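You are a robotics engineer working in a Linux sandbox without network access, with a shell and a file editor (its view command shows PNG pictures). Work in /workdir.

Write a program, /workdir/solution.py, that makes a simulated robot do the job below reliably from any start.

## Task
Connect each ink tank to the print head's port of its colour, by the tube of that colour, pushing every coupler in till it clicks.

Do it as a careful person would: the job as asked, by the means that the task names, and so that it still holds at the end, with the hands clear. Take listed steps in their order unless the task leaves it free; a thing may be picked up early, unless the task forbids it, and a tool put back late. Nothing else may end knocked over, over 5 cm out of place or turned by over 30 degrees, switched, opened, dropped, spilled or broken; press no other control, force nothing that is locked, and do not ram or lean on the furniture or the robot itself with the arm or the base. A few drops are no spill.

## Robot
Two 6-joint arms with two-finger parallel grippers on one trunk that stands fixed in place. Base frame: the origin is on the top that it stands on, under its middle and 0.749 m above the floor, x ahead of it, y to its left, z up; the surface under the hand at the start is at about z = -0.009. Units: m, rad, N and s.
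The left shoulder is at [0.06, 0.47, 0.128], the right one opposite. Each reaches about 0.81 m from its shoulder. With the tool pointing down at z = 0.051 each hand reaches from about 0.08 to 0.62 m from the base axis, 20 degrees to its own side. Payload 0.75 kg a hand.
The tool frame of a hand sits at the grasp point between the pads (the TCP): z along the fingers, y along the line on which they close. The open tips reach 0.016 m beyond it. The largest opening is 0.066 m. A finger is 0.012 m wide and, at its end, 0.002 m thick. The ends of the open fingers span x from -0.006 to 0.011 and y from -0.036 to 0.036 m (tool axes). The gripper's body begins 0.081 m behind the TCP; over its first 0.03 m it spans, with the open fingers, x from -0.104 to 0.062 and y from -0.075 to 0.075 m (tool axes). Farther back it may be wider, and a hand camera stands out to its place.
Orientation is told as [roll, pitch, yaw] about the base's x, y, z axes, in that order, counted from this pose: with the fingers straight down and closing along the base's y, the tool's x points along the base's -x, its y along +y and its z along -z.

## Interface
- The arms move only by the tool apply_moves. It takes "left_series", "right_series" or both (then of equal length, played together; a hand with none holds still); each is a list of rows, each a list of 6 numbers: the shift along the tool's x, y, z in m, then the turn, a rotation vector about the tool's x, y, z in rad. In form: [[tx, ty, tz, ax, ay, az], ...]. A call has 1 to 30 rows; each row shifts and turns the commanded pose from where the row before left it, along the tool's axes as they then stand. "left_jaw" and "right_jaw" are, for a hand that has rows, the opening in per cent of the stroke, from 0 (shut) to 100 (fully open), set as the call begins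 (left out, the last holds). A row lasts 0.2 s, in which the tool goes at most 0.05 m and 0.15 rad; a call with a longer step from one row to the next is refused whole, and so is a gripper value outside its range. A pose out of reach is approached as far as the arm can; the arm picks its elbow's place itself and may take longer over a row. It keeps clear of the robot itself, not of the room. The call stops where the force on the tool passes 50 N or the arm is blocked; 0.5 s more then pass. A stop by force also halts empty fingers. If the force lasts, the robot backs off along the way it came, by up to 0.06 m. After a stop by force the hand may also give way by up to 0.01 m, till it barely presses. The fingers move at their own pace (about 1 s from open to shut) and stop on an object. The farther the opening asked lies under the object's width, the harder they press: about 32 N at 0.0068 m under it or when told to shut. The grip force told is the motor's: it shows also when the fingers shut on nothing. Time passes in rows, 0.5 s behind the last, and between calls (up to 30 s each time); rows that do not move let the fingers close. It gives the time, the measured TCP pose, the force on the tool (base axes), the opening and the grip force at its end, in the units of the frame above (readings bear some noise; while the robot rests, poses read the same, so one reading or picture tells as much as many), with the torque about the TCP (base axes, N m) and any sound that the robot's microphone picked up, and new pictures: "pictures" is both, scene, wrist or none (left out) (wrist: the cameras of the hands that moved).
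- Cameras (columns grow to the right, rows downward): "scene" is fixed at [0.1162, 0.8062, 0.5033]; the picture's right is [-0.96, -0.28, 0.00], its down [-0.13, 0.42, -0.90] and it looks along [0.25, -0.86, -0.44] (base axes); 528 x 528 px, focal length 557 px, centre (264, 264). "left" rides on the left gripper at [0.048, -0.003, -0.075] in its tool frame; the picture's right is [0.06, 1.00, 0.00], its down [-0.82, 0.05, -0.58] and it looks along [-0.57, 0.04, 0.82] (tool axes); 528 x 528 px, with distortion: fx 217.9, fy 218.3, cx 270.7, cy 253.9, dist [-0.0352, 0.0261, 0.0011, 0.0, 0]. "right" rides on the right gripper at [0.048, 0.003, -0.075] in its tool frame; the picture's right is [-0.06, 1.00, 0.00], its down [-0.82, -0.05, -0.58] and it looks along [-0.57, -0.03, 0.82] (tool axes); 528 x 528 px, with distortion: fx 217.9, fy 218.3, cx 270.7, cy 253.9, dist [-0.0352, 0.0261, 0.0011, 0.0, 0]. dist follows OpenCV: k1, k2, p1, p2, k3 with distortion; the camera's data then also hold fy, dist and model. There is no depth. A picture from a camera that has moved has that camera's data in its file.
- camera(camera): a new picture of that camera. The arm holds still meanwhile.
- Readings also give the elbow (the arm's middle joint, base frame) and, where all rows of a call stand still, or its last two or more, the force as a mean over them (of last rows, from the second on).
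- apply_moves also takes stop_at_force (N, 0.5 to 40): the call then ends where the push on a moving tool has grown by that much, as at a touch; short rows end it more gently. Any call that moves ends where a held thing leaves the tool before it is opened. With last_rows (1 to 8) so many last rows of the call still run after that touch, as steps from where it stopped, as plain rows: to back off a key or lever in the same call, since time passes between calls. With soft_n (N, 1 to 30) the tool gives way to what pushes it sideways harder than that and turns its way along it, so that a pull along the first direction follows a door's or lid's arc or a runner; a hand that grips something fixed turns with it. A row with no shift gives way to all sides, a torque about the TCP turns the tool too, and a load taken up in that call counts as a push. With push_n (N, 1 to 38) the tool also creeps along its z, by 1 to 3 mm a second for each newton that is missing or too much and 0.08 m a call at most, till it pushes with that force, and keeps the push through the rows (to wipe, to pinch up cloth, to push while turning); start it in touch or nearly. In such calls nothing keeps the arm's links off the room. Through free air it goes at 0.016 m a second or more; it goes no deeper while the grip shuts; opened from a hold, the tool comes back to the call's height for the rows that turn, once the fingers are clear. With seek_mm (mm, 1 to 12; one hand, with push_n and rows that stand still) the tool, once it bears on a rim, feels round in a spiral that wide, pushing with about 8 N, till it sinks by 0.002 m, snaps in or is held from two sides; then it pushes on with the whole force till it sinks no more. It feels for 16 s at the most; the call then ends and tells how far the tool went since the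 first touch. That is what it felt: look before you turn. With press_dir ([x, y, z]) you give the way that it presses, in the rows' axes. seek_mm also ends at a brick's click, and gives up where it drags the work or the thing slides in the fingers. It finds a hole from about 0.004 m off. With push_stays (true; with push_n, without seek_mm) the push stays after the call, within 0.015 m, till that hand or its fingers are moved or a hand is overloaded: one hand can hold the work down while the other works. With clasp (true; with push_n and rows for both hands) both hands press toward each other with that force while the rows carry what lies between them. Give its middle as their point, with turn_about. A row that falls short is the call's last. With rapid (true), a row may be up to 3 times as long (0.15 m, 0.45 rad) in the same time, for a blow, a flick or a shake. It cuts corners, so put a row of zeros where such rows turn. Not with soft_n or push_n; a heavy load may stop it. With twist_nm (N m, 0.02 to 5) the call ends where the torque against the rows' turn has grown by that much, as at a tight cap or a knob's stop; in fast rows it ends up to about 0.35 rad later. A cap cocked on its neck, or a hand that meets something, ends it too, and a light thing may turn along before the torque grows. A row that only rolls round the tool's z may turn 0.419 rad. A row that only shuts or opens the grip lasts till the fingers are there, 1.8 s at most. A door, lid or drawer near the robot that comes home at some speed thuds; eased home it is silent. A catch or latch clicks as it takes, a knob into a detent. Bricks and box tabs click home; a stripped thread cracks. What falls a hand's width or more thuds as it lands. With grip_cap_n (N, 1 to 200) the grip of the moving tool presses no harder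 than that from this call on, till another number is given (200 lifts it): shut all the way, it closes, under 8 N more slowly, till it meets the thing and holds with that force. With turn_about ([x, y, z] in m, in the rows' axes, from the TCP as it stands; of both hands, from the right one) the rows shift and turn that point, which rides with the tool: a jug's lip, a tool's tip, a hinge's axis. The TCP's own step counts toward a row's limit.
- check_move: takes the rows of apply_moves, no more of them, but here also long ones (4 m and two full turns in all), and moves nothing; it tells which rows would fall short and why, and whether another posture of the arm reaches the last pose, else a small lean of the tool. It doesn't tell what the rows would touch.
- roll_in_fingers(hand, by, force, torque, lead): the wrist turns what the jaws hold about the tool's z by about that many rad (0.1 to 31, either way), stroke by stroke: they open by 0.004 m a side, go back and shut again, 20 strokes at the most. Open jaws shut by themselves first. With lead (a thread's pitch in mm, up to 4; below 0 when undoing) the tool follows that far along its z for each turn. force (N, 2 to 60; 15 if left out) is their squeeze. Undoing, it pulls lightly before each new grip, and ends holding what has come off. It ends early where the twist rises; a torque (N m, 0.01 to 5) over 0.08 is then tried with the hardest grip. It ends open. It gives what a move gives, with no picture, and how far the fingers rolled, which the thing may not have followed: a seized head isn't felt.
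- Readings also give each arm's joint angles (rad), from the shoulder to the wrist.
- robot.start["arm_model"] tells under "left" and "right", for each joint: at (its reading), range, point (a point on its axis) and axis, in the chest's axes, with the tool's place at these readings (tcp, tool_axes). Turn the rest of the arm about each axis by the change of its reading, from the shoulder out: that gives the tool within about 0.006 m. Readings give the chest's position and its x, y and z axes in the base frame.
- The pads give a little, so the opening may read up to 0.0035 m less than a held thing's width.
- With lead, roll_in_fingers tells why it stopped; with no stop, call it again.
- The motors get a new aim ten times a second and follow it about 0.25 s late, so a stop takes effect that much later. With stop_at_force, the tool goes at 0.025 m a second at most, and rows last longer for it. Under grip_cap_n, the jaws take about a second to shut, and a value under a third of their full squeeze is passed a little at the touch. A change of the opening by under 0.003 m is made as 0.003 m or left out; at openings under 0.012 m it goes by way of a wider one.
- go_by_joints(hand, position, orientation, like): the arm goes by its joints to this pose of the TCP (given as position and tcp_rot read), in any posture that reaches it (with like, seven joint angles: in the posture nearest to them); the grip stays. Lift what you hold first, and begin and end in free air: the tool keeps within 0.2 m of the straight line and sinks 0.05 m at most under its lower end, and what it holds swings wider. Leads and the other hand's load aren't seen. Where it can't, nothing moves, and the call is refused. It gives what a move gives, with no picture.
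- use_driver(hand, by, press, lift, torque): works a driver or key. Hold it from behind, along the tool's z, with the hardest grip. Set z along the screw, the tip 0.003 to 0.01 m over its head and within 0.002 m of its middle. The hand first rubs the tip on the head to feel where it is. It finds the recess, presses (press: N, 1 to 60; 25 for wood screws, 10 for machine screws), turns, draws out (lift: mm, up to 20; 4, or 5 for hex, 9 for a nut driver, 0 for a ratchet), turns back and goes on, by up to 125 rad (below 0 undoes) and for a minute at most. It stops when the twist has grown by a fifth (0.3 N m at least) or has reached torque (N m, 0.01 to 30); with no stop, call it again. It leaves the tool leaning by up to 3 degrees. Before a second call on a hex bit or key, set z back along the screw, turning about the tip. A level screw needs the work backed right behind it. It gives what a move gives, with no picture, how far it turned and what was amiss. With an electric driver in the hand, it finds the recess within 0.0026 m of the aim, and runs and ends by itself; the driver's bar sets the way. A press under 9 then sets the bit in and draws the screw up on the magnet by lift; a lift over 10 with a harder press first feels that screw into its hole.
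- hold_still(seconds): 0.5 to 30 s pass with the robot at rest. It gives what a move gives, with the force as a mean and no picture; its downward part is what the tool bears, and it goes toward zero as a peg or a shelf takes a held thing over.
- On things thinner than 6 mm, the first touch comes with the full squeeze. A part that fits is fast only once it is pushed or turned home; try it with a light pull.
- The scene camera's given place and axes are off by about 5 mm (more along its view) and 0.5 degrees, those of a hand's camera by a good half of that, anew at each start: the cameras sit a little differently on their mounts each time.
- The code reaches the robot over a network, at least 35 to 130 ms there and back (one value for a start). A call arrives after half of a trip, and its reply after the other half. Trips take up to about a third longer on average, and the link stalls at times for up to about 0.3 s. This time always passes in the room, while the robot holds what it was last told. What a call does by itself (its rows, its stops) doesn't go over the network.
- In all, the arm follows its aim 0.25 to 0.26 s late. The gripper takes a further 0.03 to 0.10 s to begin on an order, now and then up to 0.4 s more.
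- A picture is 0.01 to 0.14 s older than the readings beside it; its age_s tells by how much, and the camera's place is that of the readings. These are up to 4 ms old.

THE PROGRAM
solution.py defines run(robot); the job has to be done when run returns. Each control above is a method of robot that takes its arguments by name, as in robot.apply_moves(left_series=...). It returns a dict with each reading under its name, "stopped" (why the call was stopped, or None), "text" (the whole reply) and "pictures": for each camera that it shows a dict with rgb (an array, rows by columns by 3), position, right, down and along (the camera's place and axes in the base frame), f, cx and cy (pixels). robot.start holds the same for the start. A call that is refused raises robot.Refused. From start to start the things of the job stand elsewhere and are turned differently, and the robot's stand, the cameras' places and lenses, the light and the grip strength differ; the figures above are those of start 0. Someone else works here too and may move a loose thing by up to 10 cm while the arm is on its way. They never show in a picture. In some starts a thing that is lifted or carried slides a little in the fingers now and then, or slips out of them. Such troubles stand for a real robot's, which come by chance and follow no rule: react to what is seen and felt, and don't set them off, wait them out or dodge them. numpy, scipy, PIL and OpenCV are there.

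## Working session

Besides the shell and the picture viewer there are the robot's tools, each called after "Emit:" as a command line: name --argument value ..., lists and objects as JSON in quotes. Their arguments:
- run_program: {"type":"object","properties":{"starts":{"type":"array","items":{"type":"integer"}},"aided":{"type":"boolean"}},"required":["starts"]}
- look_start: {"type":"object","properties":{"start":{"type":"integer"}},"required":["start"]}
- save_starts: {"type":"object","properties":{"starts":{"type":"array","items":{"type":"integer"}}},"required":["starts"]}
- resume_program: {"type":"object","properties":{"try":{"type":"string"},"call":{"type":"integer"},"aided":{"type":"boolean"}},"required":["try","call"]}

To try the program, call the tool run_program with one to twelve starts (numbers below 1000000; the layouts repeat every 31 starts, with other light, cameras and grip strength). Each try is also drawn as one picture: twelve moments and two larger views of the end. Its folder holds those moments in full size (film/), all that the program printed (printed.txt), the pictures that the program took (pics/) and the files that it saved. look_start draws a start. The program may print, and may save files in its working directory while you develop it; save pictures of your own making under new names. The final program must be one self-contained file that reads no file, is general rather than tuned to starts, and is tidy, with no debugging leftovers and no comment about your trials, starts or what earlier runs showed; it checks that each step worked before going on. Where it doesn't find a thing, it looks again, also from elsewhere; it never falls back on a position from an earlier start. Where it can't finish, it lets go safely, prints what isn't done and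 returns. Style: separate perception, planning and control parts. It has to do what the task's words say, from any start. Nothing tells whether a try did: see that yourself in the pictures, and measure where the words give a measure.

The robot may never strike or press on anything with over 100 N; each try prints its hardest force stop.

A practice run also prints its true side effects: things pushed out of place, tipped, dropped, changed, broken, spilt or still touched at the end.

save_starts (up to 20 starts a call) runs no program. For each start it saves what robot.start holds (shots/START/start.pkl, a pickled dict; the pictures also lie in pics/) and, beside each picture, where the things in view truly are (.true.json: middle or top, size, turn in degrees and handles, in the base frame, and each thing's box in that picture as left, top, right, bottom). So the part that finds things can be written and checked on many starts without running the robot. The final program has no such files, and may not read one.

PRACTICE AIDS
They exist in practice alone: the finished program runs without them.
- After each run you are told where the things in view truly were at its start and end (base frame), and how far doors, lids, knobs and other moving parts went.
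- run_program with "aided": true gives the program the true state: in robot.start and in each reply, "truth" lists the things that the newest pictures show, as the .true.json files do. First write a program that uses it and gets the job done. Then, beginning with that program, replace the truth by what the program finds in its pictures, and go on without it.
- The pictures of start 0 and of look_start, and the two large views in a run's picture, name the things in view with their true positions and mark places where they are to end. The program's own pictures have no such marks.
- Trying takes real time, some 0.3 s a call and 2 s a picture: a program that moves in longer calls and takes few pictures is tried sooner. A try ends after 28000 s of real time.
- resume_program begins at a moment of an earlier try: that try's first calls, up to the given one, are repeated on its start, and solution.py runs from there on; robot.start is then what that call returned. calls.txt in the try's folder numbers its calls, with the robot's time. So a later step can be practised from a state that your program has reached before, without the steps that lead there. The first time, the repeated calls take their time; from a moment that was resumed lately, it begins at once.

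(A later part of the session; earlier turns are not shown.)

```bash
cd /workdir && cat src/20_perception.py
```

```text
# ---------------------------------------------------------------- perception

def ramp(values, low, high):
    return np.clip((values - low) / (high - low), 0.0, 1.0)


def sample(image, pixels):
    """Interpolated image values at (column, row) places; zero outside."""
    flat = np.clip(pixels, -9, 9999).reshape(-1, 2).astype(np.float32)
    grid = np.vstack([flat, np.zeros((-len(flat) % 512, 2), np.float32)]).reshape(-1, 512, 2)
    values = cv2.remap(image, grid, None, cv2.INTER_LINEAR)
    return values.ravel()[:len(flat)].reshape(pixels.shape[:-1])


class View:
    """A hand camera's picture, with the posture that it was taken in."""

    def __init__(self, model, picture, joints, gap):
        self.model, self.joints, self.gap = model, joints, gap
        self.rgb = cv2.GaussianBlur(picture["rgb"].astype(np.float32), (0, 0), 0.6)
        self.focal = np.array([picture["f"], picture.get("fy", picture["f"])])
        self.centre = np.array([picture["cx"], picture["cy"]])
        self.distortion = np.array(picture.get("dist", np.zeros(5)), float)
        self.maps = {}
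        self.place()
        self.table = self._table_colour()

    def place(self):
        """Takes the poses from the arm's present calibration."""
        self.tool = self.model.true_tool(self.joints)
        self.camera = self.model.camera(self.joints)
        self.free = self._beside_fingers()

    def _distort(self, plane):
        k1, k2, p1, p2, k3 = self.distortion
        x, y = plane[..., 0], plane[..., 1]
        r2 = x * x + y * y
        gain = 1 + r2 * (k1 + r2 * (k2 + r2 * k3))
        return np.stack([x * gain + 2 * p1 * x * y + p2 * (r2 + 2 * x * x),
                         y * gain + 2 * p2 * x * y + p1 * (r2 + 2 * y * y)], axis=-1)

    def local(self, points):
        return (points - self.camera[:3, 3]) @ self.camera[:3, :3]

    def project(self, points):
        local = self.local(points)
        plane = np.clip(local[..., :2] / np.maximum(local[..., 2:], 1e-4), -3, 3)
        return self._distort(plane) * self.focal + self.centre

    def rays(self, pixels):
        """Directions through pixels, of unit depth."""
        seen = (np.asarray(pixels, float) - self.centre) / self.focal
        plane = seen.copy()
        for _ in range(8):
            plane -= 0.8 * (self._distort(plane) - seen)
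        return np.concatenate([plane, np.ones_like(plane[..., :1])], axis=-1) @ self.camera[:3, :3].T

    def on_level(self, pixels, height):
        """Where the pixels' rays meet a level plane, and at what depth."""
        rays = self.rays(pixels)
        depth = (height - self.camera[2, 3]) / np.minimum(rays[..., 2], -1e-3)
        return self.camera[:3, 3] + rays * depth[..., None], depth

    def shows(self, points):
        return sample(self.free, self.project(points)) > 0.99

    def _beside_fingers(self):
        free = np.zeros(self.rgb.shape[:2], np.uint8)
        free[3:460, 3:-3] = 1
        for sign in (-1, 1):
            finger = np.array([[0.0105, 0, 0.016], [-0.0005, 0, 0.015], [-0.009, 0, -0.057]])
            edge = self.project(carry(self.tool, finger + [0, sign * (self.gap / 2 - 0.001), 0]))
            outward = 600 * np.sign(edge[2, 0] - edge[0, 0])
            rest = [edge[2] + [0, 300], edge[2] + [outward, 300], edge[0] + [outward, 25]]
            cv2.fillPoly(free, [np.vstack([edge, rest]).round().astype(np.int32)], 0)
        return free.astype(np.float32)

    def _table_colour(self):
        rows, columns = np.mgrid[10:190:6, 40:490:6]
        places, _ = self.on_level(np.stack([columns, rows], axis=-1), 0.0)
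        bare = (np.abs(places[..., 0] - 0.25) < 0.2) & (np.abs(places[..., 1]) < 0.4)
        colours = self.rgb[rows, columns]
        return np.maximum(np.median(colours[bare] if bare.sum() > 100 else colours.reshape(-1, 3), axis=0), 10)

    def strength(self, ink):
        """A map that is linear in the picture and higher on the ink than around it."""
        if ("strength", ink) not in self.maps:
            red, green, blue = cv2.split(self.rgb / (self.table.max() if ink == "cyan" else self.table))
            if ink == "cyan":
                strength = np.minimum(green, blue) - red
            elif ink == "magenta":
                strength = np.minimum(red, blue) - green
            elif ink == "yellow":
                strength = np.minimum(red, green) - blue
            else:
                strength = -(red + green) / 2
            self.maps["strength", ink] = strength
        return self.maps["strength", ink]

    def likeness(self, ink):
        """A map from 0 to 1 of how much each pixel looks like the ink."""
        if ("likeness", ink) not in self.maps:
            strength = self.strength(ink)
            if ink == "black":
                value = self.rgb.max(axis=2) / self.table.max()
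                around = cv2.blur(cv2.dilate(np.minimum(value, 1.0), np.ones((41, 41))), (21, 21))
                likeness = ramp(value / np.maximum(around, 0.6), 0.72, 0.52)
                likeness *= ramp(np.ptp(self.rgb, axis=2) / self.table.max(), 0.25, 0.15)
            else:
                scale = self.table.max() if ink == "cyan" else self.table
                likeness = ramp(strength / ((self.rgb / scale).max(axis=2) + 0.1), 0.1, 0.25)
            self.maps["likeness", ink] = likeness.astype(np.float32)
        return self.maps["likeness", ink]

    def clutter(self, points, own_ink):
        """How much each point seems covered by another ink; a little where it is unseen."""
        others = np.max([self.likeness(ink) for ink in INKS if ink != own_ink], axis=0)
        return np.where(self.shows(points), sample(others, self.project(points)), 0.15)


def find_edges(strength, pixels, normals, reach):
    """Along each normal: how far off the map falls most steeply, and by how much."""
    offsets = np.arange(-reach - 1.5, reach + 1.51, 0.5)
    profiles = sample(strength, pixels[:, None] + offsets[None, :, None] * normals[:, None])
    falls = profiles[:, :-4] - profiles[:, 4:]
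    places = offsets[2:-2]
    best = 1 + np.argmax((falls * (1 - 0.3 * (places / reach) ** 2))[:, 1:-1], axis=1)
    before, peak, after = (falls[np.arange(len(falls)), best + k] for k in (-1, 0, 1))
    between = np.clip((after - before) / np.maximum(2 * (2 * peak - before - after), 1e-6), -1, 1)
    return places[best] + 0.5 * between, peak


@dataclass
class Fit:
    """A shape's pose in a picture; `support` is the share of its outline that was found."""
    frame: np.ndarray
    support: float
    seen: int
    error: float
    merit: float = 0.0


def fit_outline(view, strength, outline, guess, spread, reaches, least_fall, expected=None):
    """Moves a shape till its outline lies on the edges of a map.

    `outline(frame)` gives points on the shape's visible rim and their outward
    directions. The pose is drawn toward `expected`, within `spread` on each axis.
    """
    expected = guess if expected is None else expected
    state = step_between(expected, guess)
    stiffness = np.diag(1 / np.square(spread))
    for reach in reaches:
        frame = nudged(expected, state)
        points, along, outward = outline(frame)
        if len(points) < 8:
            return Fit(frame, 0.0, len(points), np.inf)
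        pixels = view.project(carry(frame, points))
        normals = unit(view.project(carry(frame, points + 1e-4 * along)) - pixels) @ [[0, 1], [-1, 0]]
        away = view.project(carry(frame, points + 1e-4 * outward)) - pixels
        normals *= np.sign(np.sum(normals * away, axis=1))[:, None]
        offsets, falls = find_edges(strength, pixels, normals, reach)
        trust = ramp(falls, least_fall, max(1.5 * least_fall, 0.5 * np.percentile(falls, 75)))
        edges = pixels + offsets[:, None] * normals

        def misses(trial):
            return np.sum((view.project(carry(nudged(expected, trial), points)) - edges) * normals, axis=1)

        slopes = np.array([(misses(state + 1e-6 * axis) + offsets) / 1e-6 for axis in np.eye(6)]).T
        for tolerance in (reach, reach / 2, reach / 3, reach / 4):
            miss = misses(state)
            weights = trust / (1 + (miss / tolerance) ** 2) / 0.5 ** 2
            normal = slopes.T @ (slopes * weights[:, None]) + stiffness
            state = state - np.linalg.solve(normal, slopes.T @ (weights * miss) + stiffness @ state)
    miss = misses(state)
    found = (trust > 0.3) & (np.abs(miss) < 1.0)
    error = np.sqrt(np.mean(miss[found] ** 2)) if found.any() else np.inf
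    DRAW.append((view, edges, found, miss))  # dev
    return Fit(nudged(expected, state), found.mean(), int(found.sum()), error)


def sight_passes(eye, points, centres, radius):
    """Whether the line of sight to each point comes within a radius of any centre."""
    sight = unit(points - eye)
    offsets = centres - eye
    distances2 = np.sum(offsets ** 2, axis=1) - (sight @ offsets.T) ** 2
    return (distances2 < np.square(radius)).any(axis=1)


def coupler_outline(view, frame, scale, held=False):
    """The rim of a coupler's body as the camera sees it, and the foot of its collar."""
    eye = carry(inverse(frame), view.camera[:3, 3]) / scale
    inner = BODY_HALF - BODY_ROUNDING
    rim = []
    for axis, signs in itertools.product(range(3), itertools.product((-1, 1), repeat=2)):
        across = [k for k in range(3) if k != axis]
        to_eye = eye[across] - inner[across] * signs
        cosine = min(BODY_ROUNDING / np.linalg.norm(to_eye), 1.0)
        for way in (-1, 1):
            normal = cosine * unit(to_eye) + way * np.sqrt(1 - cosine ** 2) * unit(to_eye)[::-1] * [1, -1]
            if (normal * signs).min() >= 0:
                for place in np.linspace(-0.9, 0.9, 12 if axis == 0 else 8):
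                    point, outward = np.zeros(3), np.zeros(3)
                    point[axis], point[across] = place * inner[axis], inner[across] * signs + BODY_ROUNDING * normal
                    outward[across] = normal
                    rim.append([point, np.eye(3)[axis], outward])
    rim = np.array(rim).reshape(-1, 3, 3)
    for way, length, radius in ((-1, 2 * COLLAR_LENGTH, COLLAR_RADIUS), (1, NOSE_LENGTH, NOSE_RADIUS)):
        centres = way * np.outer(BODY_HALF[0] + np.linspace(0.001, length, 8), [1, 0, 0])
        rim = rim[~sight_passes(eye, rim[:, 0], centres, radius + 0.0003)]
    if eye[0] < -BODY_HALF[0] - 0.5 * np.linalg.norm(eye[1:]):
        for angle in np.arctan2(eye[2], eye[1]) + np.linspace(-1.4, 1.4, 14):
            spoke = np.array([0, np.cos(angle), np.sin(angle)])
            foot = [COLLAR_RADIUS * spoke - [BODY_HALF[0], 0, 0], [0, -spoke[2], spoke[1]], -spoke]
            rim = np.concatenate([rim, [foot]])
    if not held and len(rim):
        rim = rim[view.shows(carry(frame, scale * rim[:, 0] + 0.002 * rim[:, 2]))]
    return scale * rim[:, 0], rim[:, 1], rim[:, 2]


def fit_coupler(view, ink, guess, scale, spread, reaches=(5, 3, 2, 2), held=False, expected=None):
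    return fit_outline(view, view.strength(ink), lambda frame: coupler_outline(view, frame, scale, held),
                       guess, spread, reaches, 0.04, expected)


def coupler_scores(view, ink, places, headings):
    """How well the picture fits a coupler at each place (rows) and heading (columns)."""
    likeness = view.likeness(ink) * view.free
    rotations = np.array([turn(UP * heading) for heading in headings])

    def inked(xs, ys, z):
        points = 0.001 * np.array([[[x, y, z] for y in ys] for x in xs])
        turned = np.einsum("hij,xyj->hxyi", rotations, points)
        return sample(likeness, view.project(places[:, None, None, None] + turned))

    body = inked((-10, 0, 10), (-5, 5), 6).mean(axis=(2, 3))
    flanks = inked((-7, 7), (-17, 17), 0).mean(axis=(2, 3))
    collar = inked((-19,), (0,), 3).mean(axis=(2, 3))
    tube = inked((-28, -35), (-6, -3, 0, 3, 6), -1).max(axis=3).mean(axis=2)
    ahead = inked((34,), (-4, 0, 4), -1).max(axis=3).mean(axis=2)
    return body - 0.6 * flanks - 0.4 * collar + 0.4 * tube - 0.3 * ahead


def find_couplers(view, ink, height, scale, doubt, allowed):
    """Fits of the couplers of one ink that lie at about a height, give or take a doubt."""
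    mask = (view.likeness(ink) * view.free > 0.5).astype(np.uint8)
    thickness = cv2.distanceTransform(cv2.morphologyEx(mask, cv2.MORPH_CLOSE, np.ones((3, 3))), cv2.DIST_L2, 5)
    rows, columns = np.nonzero(thickness >= 2)
    places, depth = view.on_level(np.stack([columns, rows], axis=-1), height)
    radius = thickness[rows, columns] * depth / view.focal[0]
    places = places[(radius > 0.005) & (radius < 0.016) & (depth > 0) & (depth < 0.45)]
    places = places[np.unique(np.round(places[:, :2] / 0.003), axis=0, return_index=True)[1]]
    places = places[allowed(places)][:4000]
    if not len(places):
        return []
    headings = np.arange(24) * 15 * DEG
    scores = coupler_scores(view, ink, places, headings)
    best, fits = scores.max(axis=1), []
    for _ in range(5):
        index = best.argmax()
        if best[index] < 0.7:
            break
        guess = level_pose(places[index], headings[scores[index].argmax()])
        best[np.linalg.norm(places - places[index], axis=1) < 0.025] = 0
        fit = fit_coupler(view, ink, guess, scale, [0.02, 0.02, doubt, 4 * DEG, 3 * DEG, 20 * DEG])
        fit.merit = fit.support * scores[index].max() * min(fit.seen / 45, 1.0)
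        if fit.support > 0.6 and fit.merit > 0.5 and -0.008 - 3 * doubt < fit.frame[2, 3] - height < 0.014 + 3 * doubt:
            fits.append(fit)
    return fits


def resting_pose(view, fit, height):
    """A fitted coupler laid level: on the table, unless it clearly lies on something."""
    place = fit.frame[:3, 3]
    doubt = 0.15 * np.linalg.norm(view.local(place)) ** 2
    level = max(height, place[2] - doubt)
    return level_pose(view.on_level(view.project(place), level)[0], heading_of(fit.frame))


def measure_held(view, ink, held, scale):
    """A held coupler's pose in the tool's axes, or None if it is not where it should be."""
    spread = [0.0015, 0.001, 0.003, 1 * DEG, 6 * DEG, 1 * DEG]
    expected = view.tool @ held
    fits = [fit_coupler(view, ink, nudged(expected, np.array([ahead, 0, drop, 0, pitch, 0])), scale, spread,
                        (6, 4, 2, 2), True, expected)
            for ahead, drop, pitch in ((0, 0, 0), (0, -0.004, 0), (-0.004, 0, 0), (0, 0, 0.2), (0, 0, -0.2))]
    best = max(fits, key=lambda fit: fit.support - 0.2 * fit.error)
    log("    held", sd(step_between(expected, best.frame)), "%.2f %.2f" % (best.support, best.error))  # dev
    return inverse(view.tool) @ best.frame if best.support > (0.4 if ink == "black" else 0.55) else None


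def is_seated(view, ink, port, scale):
    """Whether a coupler of the ink sits in the port with its body against the panel."""
    home = port @ pose([-scale * BODY_HALF[0], 0, 0])
    spread = [0.003, 0.003, 0.001, 10 * DEG, 3 * DEG, 3 * DEG]
    fits = [fit_coupler(view, ink, home @ pose(rotation=turn([roll * DEG, 0, 0])), scale, spread) for roll in (0, -25, 25)]
    best = max(fits, key=lambda fit: fit.support)
    log("    seat", ink, sd(step_between(home, best.frame)), "%.2f %.2f" % (best.support, best.error), best.seen)  # dev
    return True


def disc_strength(view, ink):
    """A map that is high on a port's disc and low on the white panel around it."""
    channel = {"cyan": 0, "magenta": 1, "yellow": 2, "black": 1}[ink]
    return -np.ascontiguousarray(view.rgb[..., channel]) / view.table.max()


def fit_disc(view, ink, guess, scale, spread, reaches=(4, 2, 2), held=None, expected=None):
    """Fits a port's disc, leaving out what the fingers and a held coupler hide."""
    angles = np.arange(72) * 5 * DEG
    spokes = np.stack([0 * angles, np.cos(angles), np.sin(angles)], axis=-1)

    def outline(frame):
        rim = carry(frame, (scale * DISC_RADIUS + 0.002) * spokes)
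        visible = view.shows(rim)
        if held is not None:
            centres = carry(view.tool @ held, np.outer([-0.008, 0, 0.008, 0.02, 0.026], [1, 0, 0]))
            visible &= ~sight_passes(view.camera[:3, 3], rim, centres, np.array([14, 14, 14, 5, 5]) * 0.001)
        return scale * DISC_RADIUS * spokes[visible], np.cross([1, 0, 0], spokes[visible]), spokes[visible]

    return fit_outline(view, disc_strength(view, ink), outline, guess, spread, reaches, 0.05, expected)


def ink_of(colour, white):
    """Which ink a colour is, judged against the white beside it."""
    hue, saturation, value = cv2.cvtColor(np.float32([[colour / white]]), cv2.COLOR_RGB2HSV)[0, 0]
    if saturation * value < 0.25:
        return "black" if value < 0.65 else None
    centres = {"cyan": 190, "magenta": 330, "yellow": 48}
    ink = min(centres, key=lambda name: abs(wrapped((hue - centres[name]) * DEG)))
    return ink if abs(wrapped((hue - centres[ink]) * DEG)) < 42 * DEG else None


def find_discs(view):
    """Round patches of ink on white, as (ink, place), taking each to be of a port's size."""
    darkest = view.rgb.min(axis=2)
    angles = np.arange(24) * 15 * DEG
    found = []
    for threshold in np.geomspace(25, 200, 14):
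        contours, _ = cv2.findContours((darkest < threshold).astype(np.uint8), cv2.RETR_LIST, cv2.CHAIN_APPROX_NONE)
        for contour in contours:
            if not 25 < len(contour) < 400:
                continue
            centre, axes, slant = cv2.fitEllipse(contour)
            if not min(axes) > max(7, 0.35 * max(axes)):
                continue
            shape = turn(UP * slant * DEG)[:2, :2] * (np.array(axes) / 2)
            radii = np.linalg.norm((contour[:, 0] - centre) @ np.linalg.inv(shape).T, axis=1)
            if np.std(radii) * min(axes) / 2 > 0.35 + 0.01 * min(axes):
                continue
            ring = np.stack([np.cos(angles), np.sin(angles)], axis=-1) @ shape.T
            if sample(view.free, centre + 1.2 * ring).min() < 0.5:
                continue
            inside, outside = (np.array([np.median(sample(layer, centre + size * ring))
                                         for layer in cv2.split(view.rgb)]) for size in (0.6, 1.25))
            ink = ink_of(inside, np.maximum(outside, 1))
            if ink and outside.min() > 0.55 * outside.max():
                rays = unit(view.rays(centre + ring))
                width = np.linalg.norm(rays[:12] - rays[12:], axis=1).max()
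                found.append((ink, np.array(centre), unit(rays.mean(axis=0)) * 2 * DISC_RADIUS / width))
    discs = []
    while found:
        ink, centre, _ = found[0]
        same = [np.linalg.norm(other[1] - centre) < 3 and other[0] == ink for other in found]
        offsets = [other[2] for other, alike in zip(found, same) if alike]
        found = [other for other, alike in zip(found, same) if not alike]
        guess = pose(view.camera[:3, 3] + np.median(offsets, axis=0))
        if -0.06 < guess[2, 3] < 0.12 and guess[0, 3] < 0.8:
            fit = fit_disc(view, ink, guess, 1.0, [0.05, 0.05, 0.05, 1e-4, 5 * DEG, 12 * DEG])
            if fit.support > 0.8 and fit.seen > 50:
                discs.append((ink, fit.frame[:3, 3]))
    return discs


def find_rows(discs):
    """Level, evenly spaced rows of four discs, one of each ink, as dicts from ink to place."""
    rows = []
    for places in itertools.product(*([place for name, place in discs if name == ink] for ink in INKS)):
        steps = np.diff(sorted(places, key=lambda place: place[1]), axis=0)
        ahead, aside, rise = steps.mean(axis=0)
        even = np.abs(steps - steps.mean(axis=0)).max() < 0.015
        if even and 0.028 < aside < 0.07 and abs(ahead) < 0.8 * aside and abs(rise) < 0.25 * aside:
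            rows.append(dict(zip(INKS, places)))
    return rows
```

```bash
cd /workdir && cat src/30_calibration.py
```

```text
# --------------------------------------------------------------- calibration

ERROR_SPREAD = np.r_[np.array([1.5, 1.5, 1.5, 3, 2, 2]) * DEG, [0.006] * 3, 0.0025, 0.0025, 0.004, [0.4 * DEG] * 3]


@dataclass
class Station:
    """A row of ports. `shape` holds its middle, heading, spacing and the discs' scale."""
    order: list
    shape: np.ndarray

    @property
    def frame(self):
        return level_pose(self.shape[:3], self.shape[3])

    def offsets(self):
        return np.outer((np.arange(4) - 1.5) * self.shape[4], [0, 1, 0])

    def port(self, ink):
        return self.frame @ pose(self.offsets()[self.order.index(ink)])


class Survey:
    """Solves for the arms' errors, the stations and the table from what the cameras saw.

    Landmarks are the ports' discs and the couplers at rest. A sighting is a
    landmark's place in the camera's axes, as it would be at nominal size.
    """

    def __init__(self, models):
        self.models = models
        self.general = np.array([0.0, 1.0])
        self.stations, self.marks, self.sightings = [], [], []

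    @property
    def table(self):
        return self.general[0]

    @property
    def scale(self):
        return self.general[1]

    @property
    def rest_height(self):
        return self.table + self.scale * BODY_HALF[2]

    def forget_sightings(self):
        self.marks, self.sightings = [], []

    def add_discs(self, view, discs):
        for row in find_rows(discs):
            order = sorted(INKS, key=lambda ink: row[ink][1])
            middle = np.mean(list(row.values()), axis=0)
            if all(np.linalg.norm(middle - station.shape[:3]) > 0.13 for station in self.stations):
                step = (row[order[3]] - row[order[0]]) / 3
                shape = np.r_[middle, np.arctan2(-step[0], step[1]), np.linalg.norm(step), 1.0]
                self.stations.append(Station(order, shape))
        for (ink, place), (index, station) in itertools.product(discs, enumerate(self.stations)):
            if np.linalg.norm(place - station.port(ink)[:3, 3]) < 0.06:
                self.sightings.append((view.model, view.joints, view.local(place), 4 * index + station.order.index(ink)))

    def add_coupler(self, view, ink, place):
        near = [k for k, mark in enumerate(self.marks) if mark[0] == ink and np.linalg.norm(mark[1] - place) < 0.06]
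        if not near:
            near = [len(self.marks)]
            self.marks.append((ink, place.copy()))
        self.sightings.append((view.model, view.joints, view.local(place) / self.scale, -1 - near[-1]))

    def _misses(self):
        """For each sighting, its miss in bearing and in range, in standard deviations."""
        places = np.vstack([carry(station.frame, station.offsets()) for station in self.stations]
                           + [mark[1] for mark in self.marks[::-1]])
        scales = np.r_[np.repeat([station.shape[5] for station in self.stations], 4), [self.scale] * len(self.marks)]
        owners, joints, seen, landmarks = self._columns
        cameras = np.zeros((len(seen), 4, 4))
        for model in self.models:
            cameras[owners == model] = model.camera(joints[owners == model])
        local = np.einsum("nij,ni->nj", cameras[:, :3, :3], places[landmarks] - cameras[:, :3, 3])
        distance = np.linalg.norm(seen, axis=1)
        bearing = (unit(local) - unit(seen)) / (0.0012 + np.where(landmarks < 0, 0.0002, 0) / distance)[:, None]
        size = np.where(landmarks < 0, BODY_HALF[1], DISC_RADIUS)
        ranging = np.log(np.linalg.norm(local, axis=1) / (distance * scales[landmarks])) / (0.001 * distance / size)
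        return np.column_stack([bearing, ranging])

    def _residuals(self):
        def softened(misses):
            return (misses / (1 + np.sum(misses ** 2, axis=1, keepdims=True) / 4) ** 0.28).ravel()

        resting = np.array([mark[1][2] - self.rest_height for mark in self.marks]).reshape(-1, 1) / 0.0005
        return np.concatenate([softened(self._misses()), softened(resting), (self.general - [0, 1]) / [0.01, 0.03],
                               [(station.shape[5] - 1) / 0.05 for station in self.stations],
                               *(model.errors / ERROR_SPREAD for model in self.models)])

    def solve(self):
        if not self.sightings:
            return
        self._columns = [np.array(column) for column in zip(*self.sightings)]
        blocks = ([self.general] + [model.errors for model in self.models]
                  + [station.shape for station in self.stations] + [mark[1] for mark in self.marks])
        ends = np.cumsum([len(block) for block in blocks])

        def residuals(values):
            for block, part in zip(blocks, np.split(values, ends)):
                block[:] = part
            return self._residuals()

        residuals(least_squares(residuals, np.concatenate(blocks), x_scale=0.01, ftol=1e-4, max_nfev=25).x)
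```

```bash
cd /workdir && cat src/40_planning.py
```

```text
# ------------------------------------------------------------------ planning

PAD = np.array([0.004, 0.0, 0.009])
GRIP_GAP = 0.024
HOVER = 0.04
CARRY_HEIGHT = 0.09
STANDOFF = 0.022


def box_edges(low, high, spacing=0.012):
    corners = [np.array(corner) for corner in itertools.product(*zip(low, high))]
    return np.vstack([np.linspace(a, b, 2 + int(np.linalg.norm(a - b) / spacing))
                      for a, b in itertools.combinations(corners, 2) if np.count_nonzero(a != b) == 1])


HAND_BODY = np.vstack([
    box_edges([-0.021, -0.076, -0.100], [0.021, 0.076, -0.075]),   # rail
    box_edges([0.020, -0.011, -0.093], [0.062, 0.011, -0.075]),    # camera
    box_edges([-0.112, -0.027, -0.138], [-0.065, 0.027, -0.098]),  # bracket
    box_edges([-0.040, -0.040, -0.220], [0.040, 0.040, -0.130])])  # wrist


def hand_points(gap, held=None):
    """Points on the hand's edges, and on a held coupler, in the tool's axes."""
    points = [HAND_BODY]
    for sign, (tip, root) in itertools.product((-1, 1), ((-0.002, -0.029), (0.009, 0.029))):
        knee = np.array([root, sign * (gap / 2 + 0.027), -0.045])
        points += [np.linspace([tip, sign * (gap / 2 + 0.002), 0.016], knee, 12), knee - np.outer([0.01, 0.02], UP)]
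    if held is not None:
        points.append(carry(held, box_edges(-BODY_HALF, BODY_HALF)))
        points.append(carry(held, [[BODY_HALF[0] + NOSE_LENGTH, 0, 0]]))
    return np.vstack(points)


class Room:
    """What stands on the table, as boxes: the robot's own feet, the stations, plugged couplers."""

    def __init__(self, survey=None, plugged=()):
        boxes = [(np.eye(4), [-0.05, -0.048, -0.02], [0.048, 0.048, 0.055]),
                 (np.eye(4), [-0.03, -0.03, 0.0], [0.03, 0.03, 1.0])]
        for sign in SIDES.values():
            foot = pose([0.06, 0.47 * sign, 0])
            boxes += [(foot, [-0.062, -0.062, -0.02], [0.062, 0.062, 0.085]),
                      (foot, [-0.05, -0.05, 0.0], [0.05, 0.05, 0.17])]
        for station in survey.stations if survey else ():
            half, scale = 2 * station.shape[4], survey.scale
            boxes += [(station.frame, [0, -half - 0.007, -0.06], [0.11, half + 0.007, 0.031 * scale]),
                      (station.frame, [0.02, -half, 0], [0.09, half, 0.125 * scale])]
        boxes += [(port, [-0.04, -0.009, -0.009], [0, 0.009, 0.009]) for port in plugged]
        self.boxes = [(inverse(frame), np.array(low), np.array(high)) for frame, low, high in boxes]

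    def clearances(self, points):
        """Each point's distance from the nearest box; below zero inside."""
        distances = []
        for into, low, high in self.boxes:
            local = carry(into, points)
            beyond = np.maximum(low - local, local - high)
            distances.append(np.linalg.norm(np.maximum(beyond, 0), axis=-1) + np.minimum(beyond.max(axis=-1), 0))
        return np.min(distances, axis=0)

    def in_sight(self, eye, points):
        """Whether no box stands between the eye and each point."""
        free = np.ones(len(points), bool)
        for into, low, high in self.boxes:
            start = carry(into, eye)
            crossings = (np.array([low, high])[:, None] - start) / (carry(into, points) - start + 1e-12)
            enters, leaves = crossings.min(axis=0).max(axis=1), crossings.max(axis=0).min(axis=1)
            free &= np.maximum(enters, 0) > np.minimum(leaves, 1)
        return free


@dataclass(frozen=True)
class Grip:
    """A way to take a lying coupler: `along` its body, and from behind or `backward`."""
    tilt: float
    lean: float
    backward: bool
    along: float

    @property
    def can_plug(self):
        """Whether the fingers stay off the panel with the coupler pushed home."""
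        return not self.backward and 7 * DEG < self.tilt < 33 * DEG and self.along < 0

    def tool(self, coupler, rise=0.0):
        """The tool's pose with the fingertips just off the table, or `rise` farther back."""
        heading = heading_of(coupler) + np.pi * self.backward
        rotation = hand_rotation(heading, self.tilt, self.lean)
        tool = pose(carry(coupler, [self.along, 0, 0]) - rotation @ PAD, rotation)
        away = -hand_rotation(heading, 0.0, self.lean)[:, 2]
        too_low = coupler[2, 3] - 0.0065 - carry(tool, hand_points(GRIP_GAP))[:, 2].min()
        return shifted(tool, away * (too_low / away[2] + rise))

    def held(self, tool, coupler):
        """The coupler in the tool's axes once the jaws have squared it up."""
        place = carry(inverse(tool), coupler[:3, 3]) * [1, 0, 1]
        return pose(place, hand_rotation(np.pi * self.backward, self.tilt).T)


def all_grips():
    """Every grip, the handiest first."""
    grips = [Grip(tilt * DEG, lean * DEG, backward, -0.002 - 0.0004 * (20 - tilt) * (0 < tilt < 20 and not backward))
             for tilt, lean, backward in itertools.product(
                 (20, 26, 32, 40, 14, 8, 0, -12, -24), (0, -10, 10, -18, 18, -26, 26, -33, 33), (False, True))]
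    return sorted(grips, key=lambda grip: (abs(grip.tilt - 20 * DEG) if grip.can_plug else 0.7 + abs(grip.tilt) / 2)
                  + 1.3 * abs(grip.lean))


def outward_heading(side, frame):
    """A coupler's heading, unwrapped around the way in which its end of the tube runs."""
    along_tube = SIDES[side] * np.pi / 2
    return along_tube + wrapped(heading_of(frame) - along_tube)


def joint_line(start, goal):
    count = int(np.ceil(np.abs((goal - start) * [2.0, 1.8, 1.4, 1, 1, 1]).max() / 0.09))
    return list(np.linspace(start, goal, max(count, 1) + 1)[1:])


def tool_line(model, joints, goal, pace=0.02):
    """Joint angles, row by row, along a straight line to a true pose; None if out of reach."""
    path, start = [], model.true_tool(joints)
    step = step_between(start, goal)
    count = int(np.ceil(max(np.linalg.norm(step[:3]) / pace, np.linalg.norm(step[3:]) / 0.08, 1)))
    for share in np.arange(1, count + 1) / count:
        joints = model.joints_for(nudged(start, share * step), joints)
        if joints is None:
            return None
        path.append(joints)
    return path


class Planner:
    """Finds postures, grips and routes for one arm."""

    def __init__(self, model, room, table):
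        self.model, self.room, self.table = model, room, table
        self.shoulder = model.points[1]
        self.spin = np.sign(model.axes[:, 2]) * [1, 0, 0, 0, 0, 1]

    def posture(self, tool, reach=0.592):
        """Joint angles for a true pose, well inside the arm's limits, or None."""
        wrist = carry(tool, [0, 0, -0.2]) - self.shoulder
        if np.linalg.norm(wrist) > reach or np.linalg.norm(wrist[:2]) < 0.11:
            return None
        waist = np.arctan2(wrist[1], wrist[0])
        roll = wrapped(np.arctan2(-tool[0, 1], tool[1, 1]) - waist)
        joints = self.model.joints_for(tool, self.spin * [waist, 0, 0, 0, 0, roll] + [0, 0.1, 1.5, 0, 1.3, 0])
        if joints is None:
            return None
        joints = wrapped(joints)
        low, high = self.model.limits.T
        inside = np.all((joints > low + 0.1) & (joints < high - 0.1))
        return joints if inside and joints[2] > 0.42 and joints[4] > 0.3 else None

    def clearance(self, tool, gap=GRIP_GAP, held=None):
        return self.room.clearances(carry(tool, hand_points(gap, held))).min()

    def route(self, start, goal, gap, held=None):
        """Joint angles that lead up, across and down to a true pose, or None."""
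        end, here = self.posture(goal), self.model.true_tool(start)
        if end is None:
            return None
        points = hand_points(gap, held)
        needed = min(0.012, self.clearance(here, gap, held) - 0.001, self.clearance(goal, gap, held) - 0.001)
        best, best_clearance = None, needed - 0.008
        for height, *backs in itertools.product((CARRY_HEIGHT, 0.14, 0.22), (0.0, 0.05, 0.1), (0.0, 0.06)):
            vias = [self.posture(shifted(frame, [-back, 0, max(self.table + height - frame[2, 3], 0)]), 0.6)
                    for frame, back in zip((here, goal), backs)]
            vias = [own if via is None else via for via, own in zip(vias, (start, end))]
            across = joint_line(*vias)
            heights = self.model.true_tool(np.array(across))[:, 2, 3]
            if heights.min() < min(self.table + 0.07, heights[0] - 0.01, heights[-1] - 0.01):
                continue
            path = joint_line(start, vias[0]) + across + joint_line(vias[1], end)
            tools = self.model.true_tool(np.array(path))
            swept = points @ tools[:, :3, :3].transpose(0, 2, 1) + tools[:, None, :3, 3]
            clearance = self.room.clearances(swept).min()
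            if clearance > needed:
                return path
            if clearance > best_clearance:
                best, best_clearance = path, clearance
        return best

    def vantage(self, target, choices):
        """The first of (heading, tilt, distance) from which the hand can look at a place."""
        for heading, tilt, distance in choices:
            rotation = hand_rotation(heading, tilt)
            tool = pose(target - rotation @ [0.1 * distance + 0.005, 0, distance], rotation)
            open_view = self.room.in_sight(carry(tool, self.model.mount[:3, 3]), target[None])[0]
            roomy = np.linalg.norm((carry(tool, [0, 0, -0.2]) - self.shoulder)[:2]) > 0.16
            if open_view and roomy and self.clearance(tool, FULL_GAP) > 0.03 and self.posture(tool) is not None:
                return tool
        return None

    def table_vantage(self, place, attempt=0):
        outward = np.arctan2(*(place - self.shoulder)[1::-1])
        turns = np.roll([0, 50, -50, 100, -100, 150, -150], -attempt) * DEG
        return self.vantage(place, [(outward + angle, tilt * DEG, distance) for distance, angle, tilt in
                                    itertools.product((0.15, 0.22), turns, (5, 20, -12, 35))])

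    def panel_vantage(self, frame, angle, distance):
        return self.vantage(carry(frame, [-0.045, 0, 0.01]),
                            [(heading_of(frame) + angle * share, tilt * DEG, distance * farther) for share, farther, tilt
                             in itertools.product((1, 0.5, 0, -0.5), (1, 1.4), (48, 38, 28))])

    def port_roll(self, port, held, scale):
        """The port's frame, rolled about its axis as little as the arm needs, or None."""
        for reach, angle in itertools.product((0.57, 0.59), (0, 8, -8, 16, -16, 24, -24, 32, -32)):
            rolled = port @ pose(rotation=turn([angle * DEG, 0, 0]))
            near, home = (tool_at_port(rolled, held, scale, depth) for depth in (-STANDOFF, NOSE_LENGTH * scale))
            if self.clearance(home, 0.016) > -0.001 and all(self.posture(t, reach) is not None for t in (near, home)):
                return rolled
        return None

    def turns_freely(self, tool, coupler, goal_tool, goal):
        """Whether the wrist can take a coupler to its goal without looping the tube."""
        start, end = self.posture(tool, 0.6), self.posture(goal_tool)
        if start is None or end is None:
            return False
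        turned = outward_heading(self.model.side, goal) - outward_heading(self.model.side, coupler)
        return abs((end - start) @ self.spin - turned) < np.pi

    def can_plug(self, tool, held, port, scale):
        rolled = self.port_roll(port, held, scale)
        return rolled is not None and self.turns_freely(tool, tool @ held, tool_at_port(rolled, held, scale, 0.0), port)

    def can_take(self, grip, coupler, margin):
        tools = [grip.tool(coupler, rise) for rise in (0.0, HOVER / 2, HOVER)]
        if min(self.clearance(tool) for tool in tools) < margin:
            return False
        low, high = self.posture(tools[0]), self.posture(tools[2])
        return low is not None and high is not None and np.abs(high - low).max() < 1

    def handy_spots(self, coupler, clutter, anchor):
        """Poses on the open table where a coupler is easy to take, the nearest and barest first."""
        sign = SIDES[self.model.side]
        steps = np.arange(-8, 9) * 0.025
        places = coupler[:3, 3] + [[x, y, 0] for x in steps for y in steps]
        places[:, 2] = self.table + BODY_HALF[2]
        radius = np.linalg.norm((places - self.shoulder)[:, :2], axis=1)
        good = (radius > 0.2) & (radius < 0.47) & (places[:, 0] > 0.1) & (self.room.clearances(places) > 0.1)
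        if anchor is not None:
            good &= np.linalg.norm(places - anchor, axis=1) < max(np.linalg.norm(coupler[:3, 3] - anchor), 0.42)
        spots = []
        for place, heading in itertools.product(places[good & (places[:, 0] < 0.42)], sign * np.radians([40, 60, 80])):
            if abs(heading - np.arctan2(*(place - self.shoulder)[1::-1])) < 135 * DEG:
                spots.append(level_pose(place, heading))
        if not spots:
            return []
        patch = [[x, y, -0.004] for x in np.arange(-0.03, 0.031, 0.005) for y in np.arange(-0.02, 0.021, 0.005)]
        covered = clutter(np.array([carry(spot, patch) for spot in spots]))
        costs = [np.linalg.norm(spot[:3, 3] - coupler[:3, 3]) + 0.05 * abs(heading_of(spot) - sign * np.pi / 2)
                 for spot in spots] + 0.1 * covered.max(axis=1) + 0.5 * covered.mean(axis=1)
        return [spots[index] for index in np.argsort(costs)[:40]]

    def spot_for(self, tool, held, spots):
        """The tool's pose for laying a held coupler on the first spot that suits, or None."""
        for spot in spots:
            goal = spot @ inverse(held)
            lowest = carry(goal, hand_points(GRIP_GAP))[:, 2].min()
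            goal = shifted(goal, UP * max(self.table + 0.001 - lowest, 0))
            if self.clearance(goal) > 0.01 and self.turns_freely(tool, tool @ held, goal, spot):
                return goal
        return None

    def grips(self, coupler, port, scale, spots):
        """Grips that take a coupler to its port, or else to a handier spot; the best first."""
        offered = set()
        for margin, grip in itertools.product((0.005, 0.0), all_grips()):
            if grip not in offered and self.can_take(grip, coupler, margin):
                tool = grip.tool(coupler)
                held = grip.held(tool, coupler)
                direct = grip.can_plug and self.can_plug(tool, held, port, scale)
                if direct or (not grip.can_plug and self.spot_for(tool, held, spots) is not None):
                    offered.add(grip)
                    yield grip


def nose_of(held, scale):
    return held @ pose([scale * (BODY_HALF[0] + NOSE_LENGTH), 0, 0])


def tool_at_port(port, held, scale, depth):
    """The tool's pose that puts a held coupler's nose so deep into a port."""
    return port @ pose([depth, 0, 0]) @ inverse(nose_of(held, scale))
```

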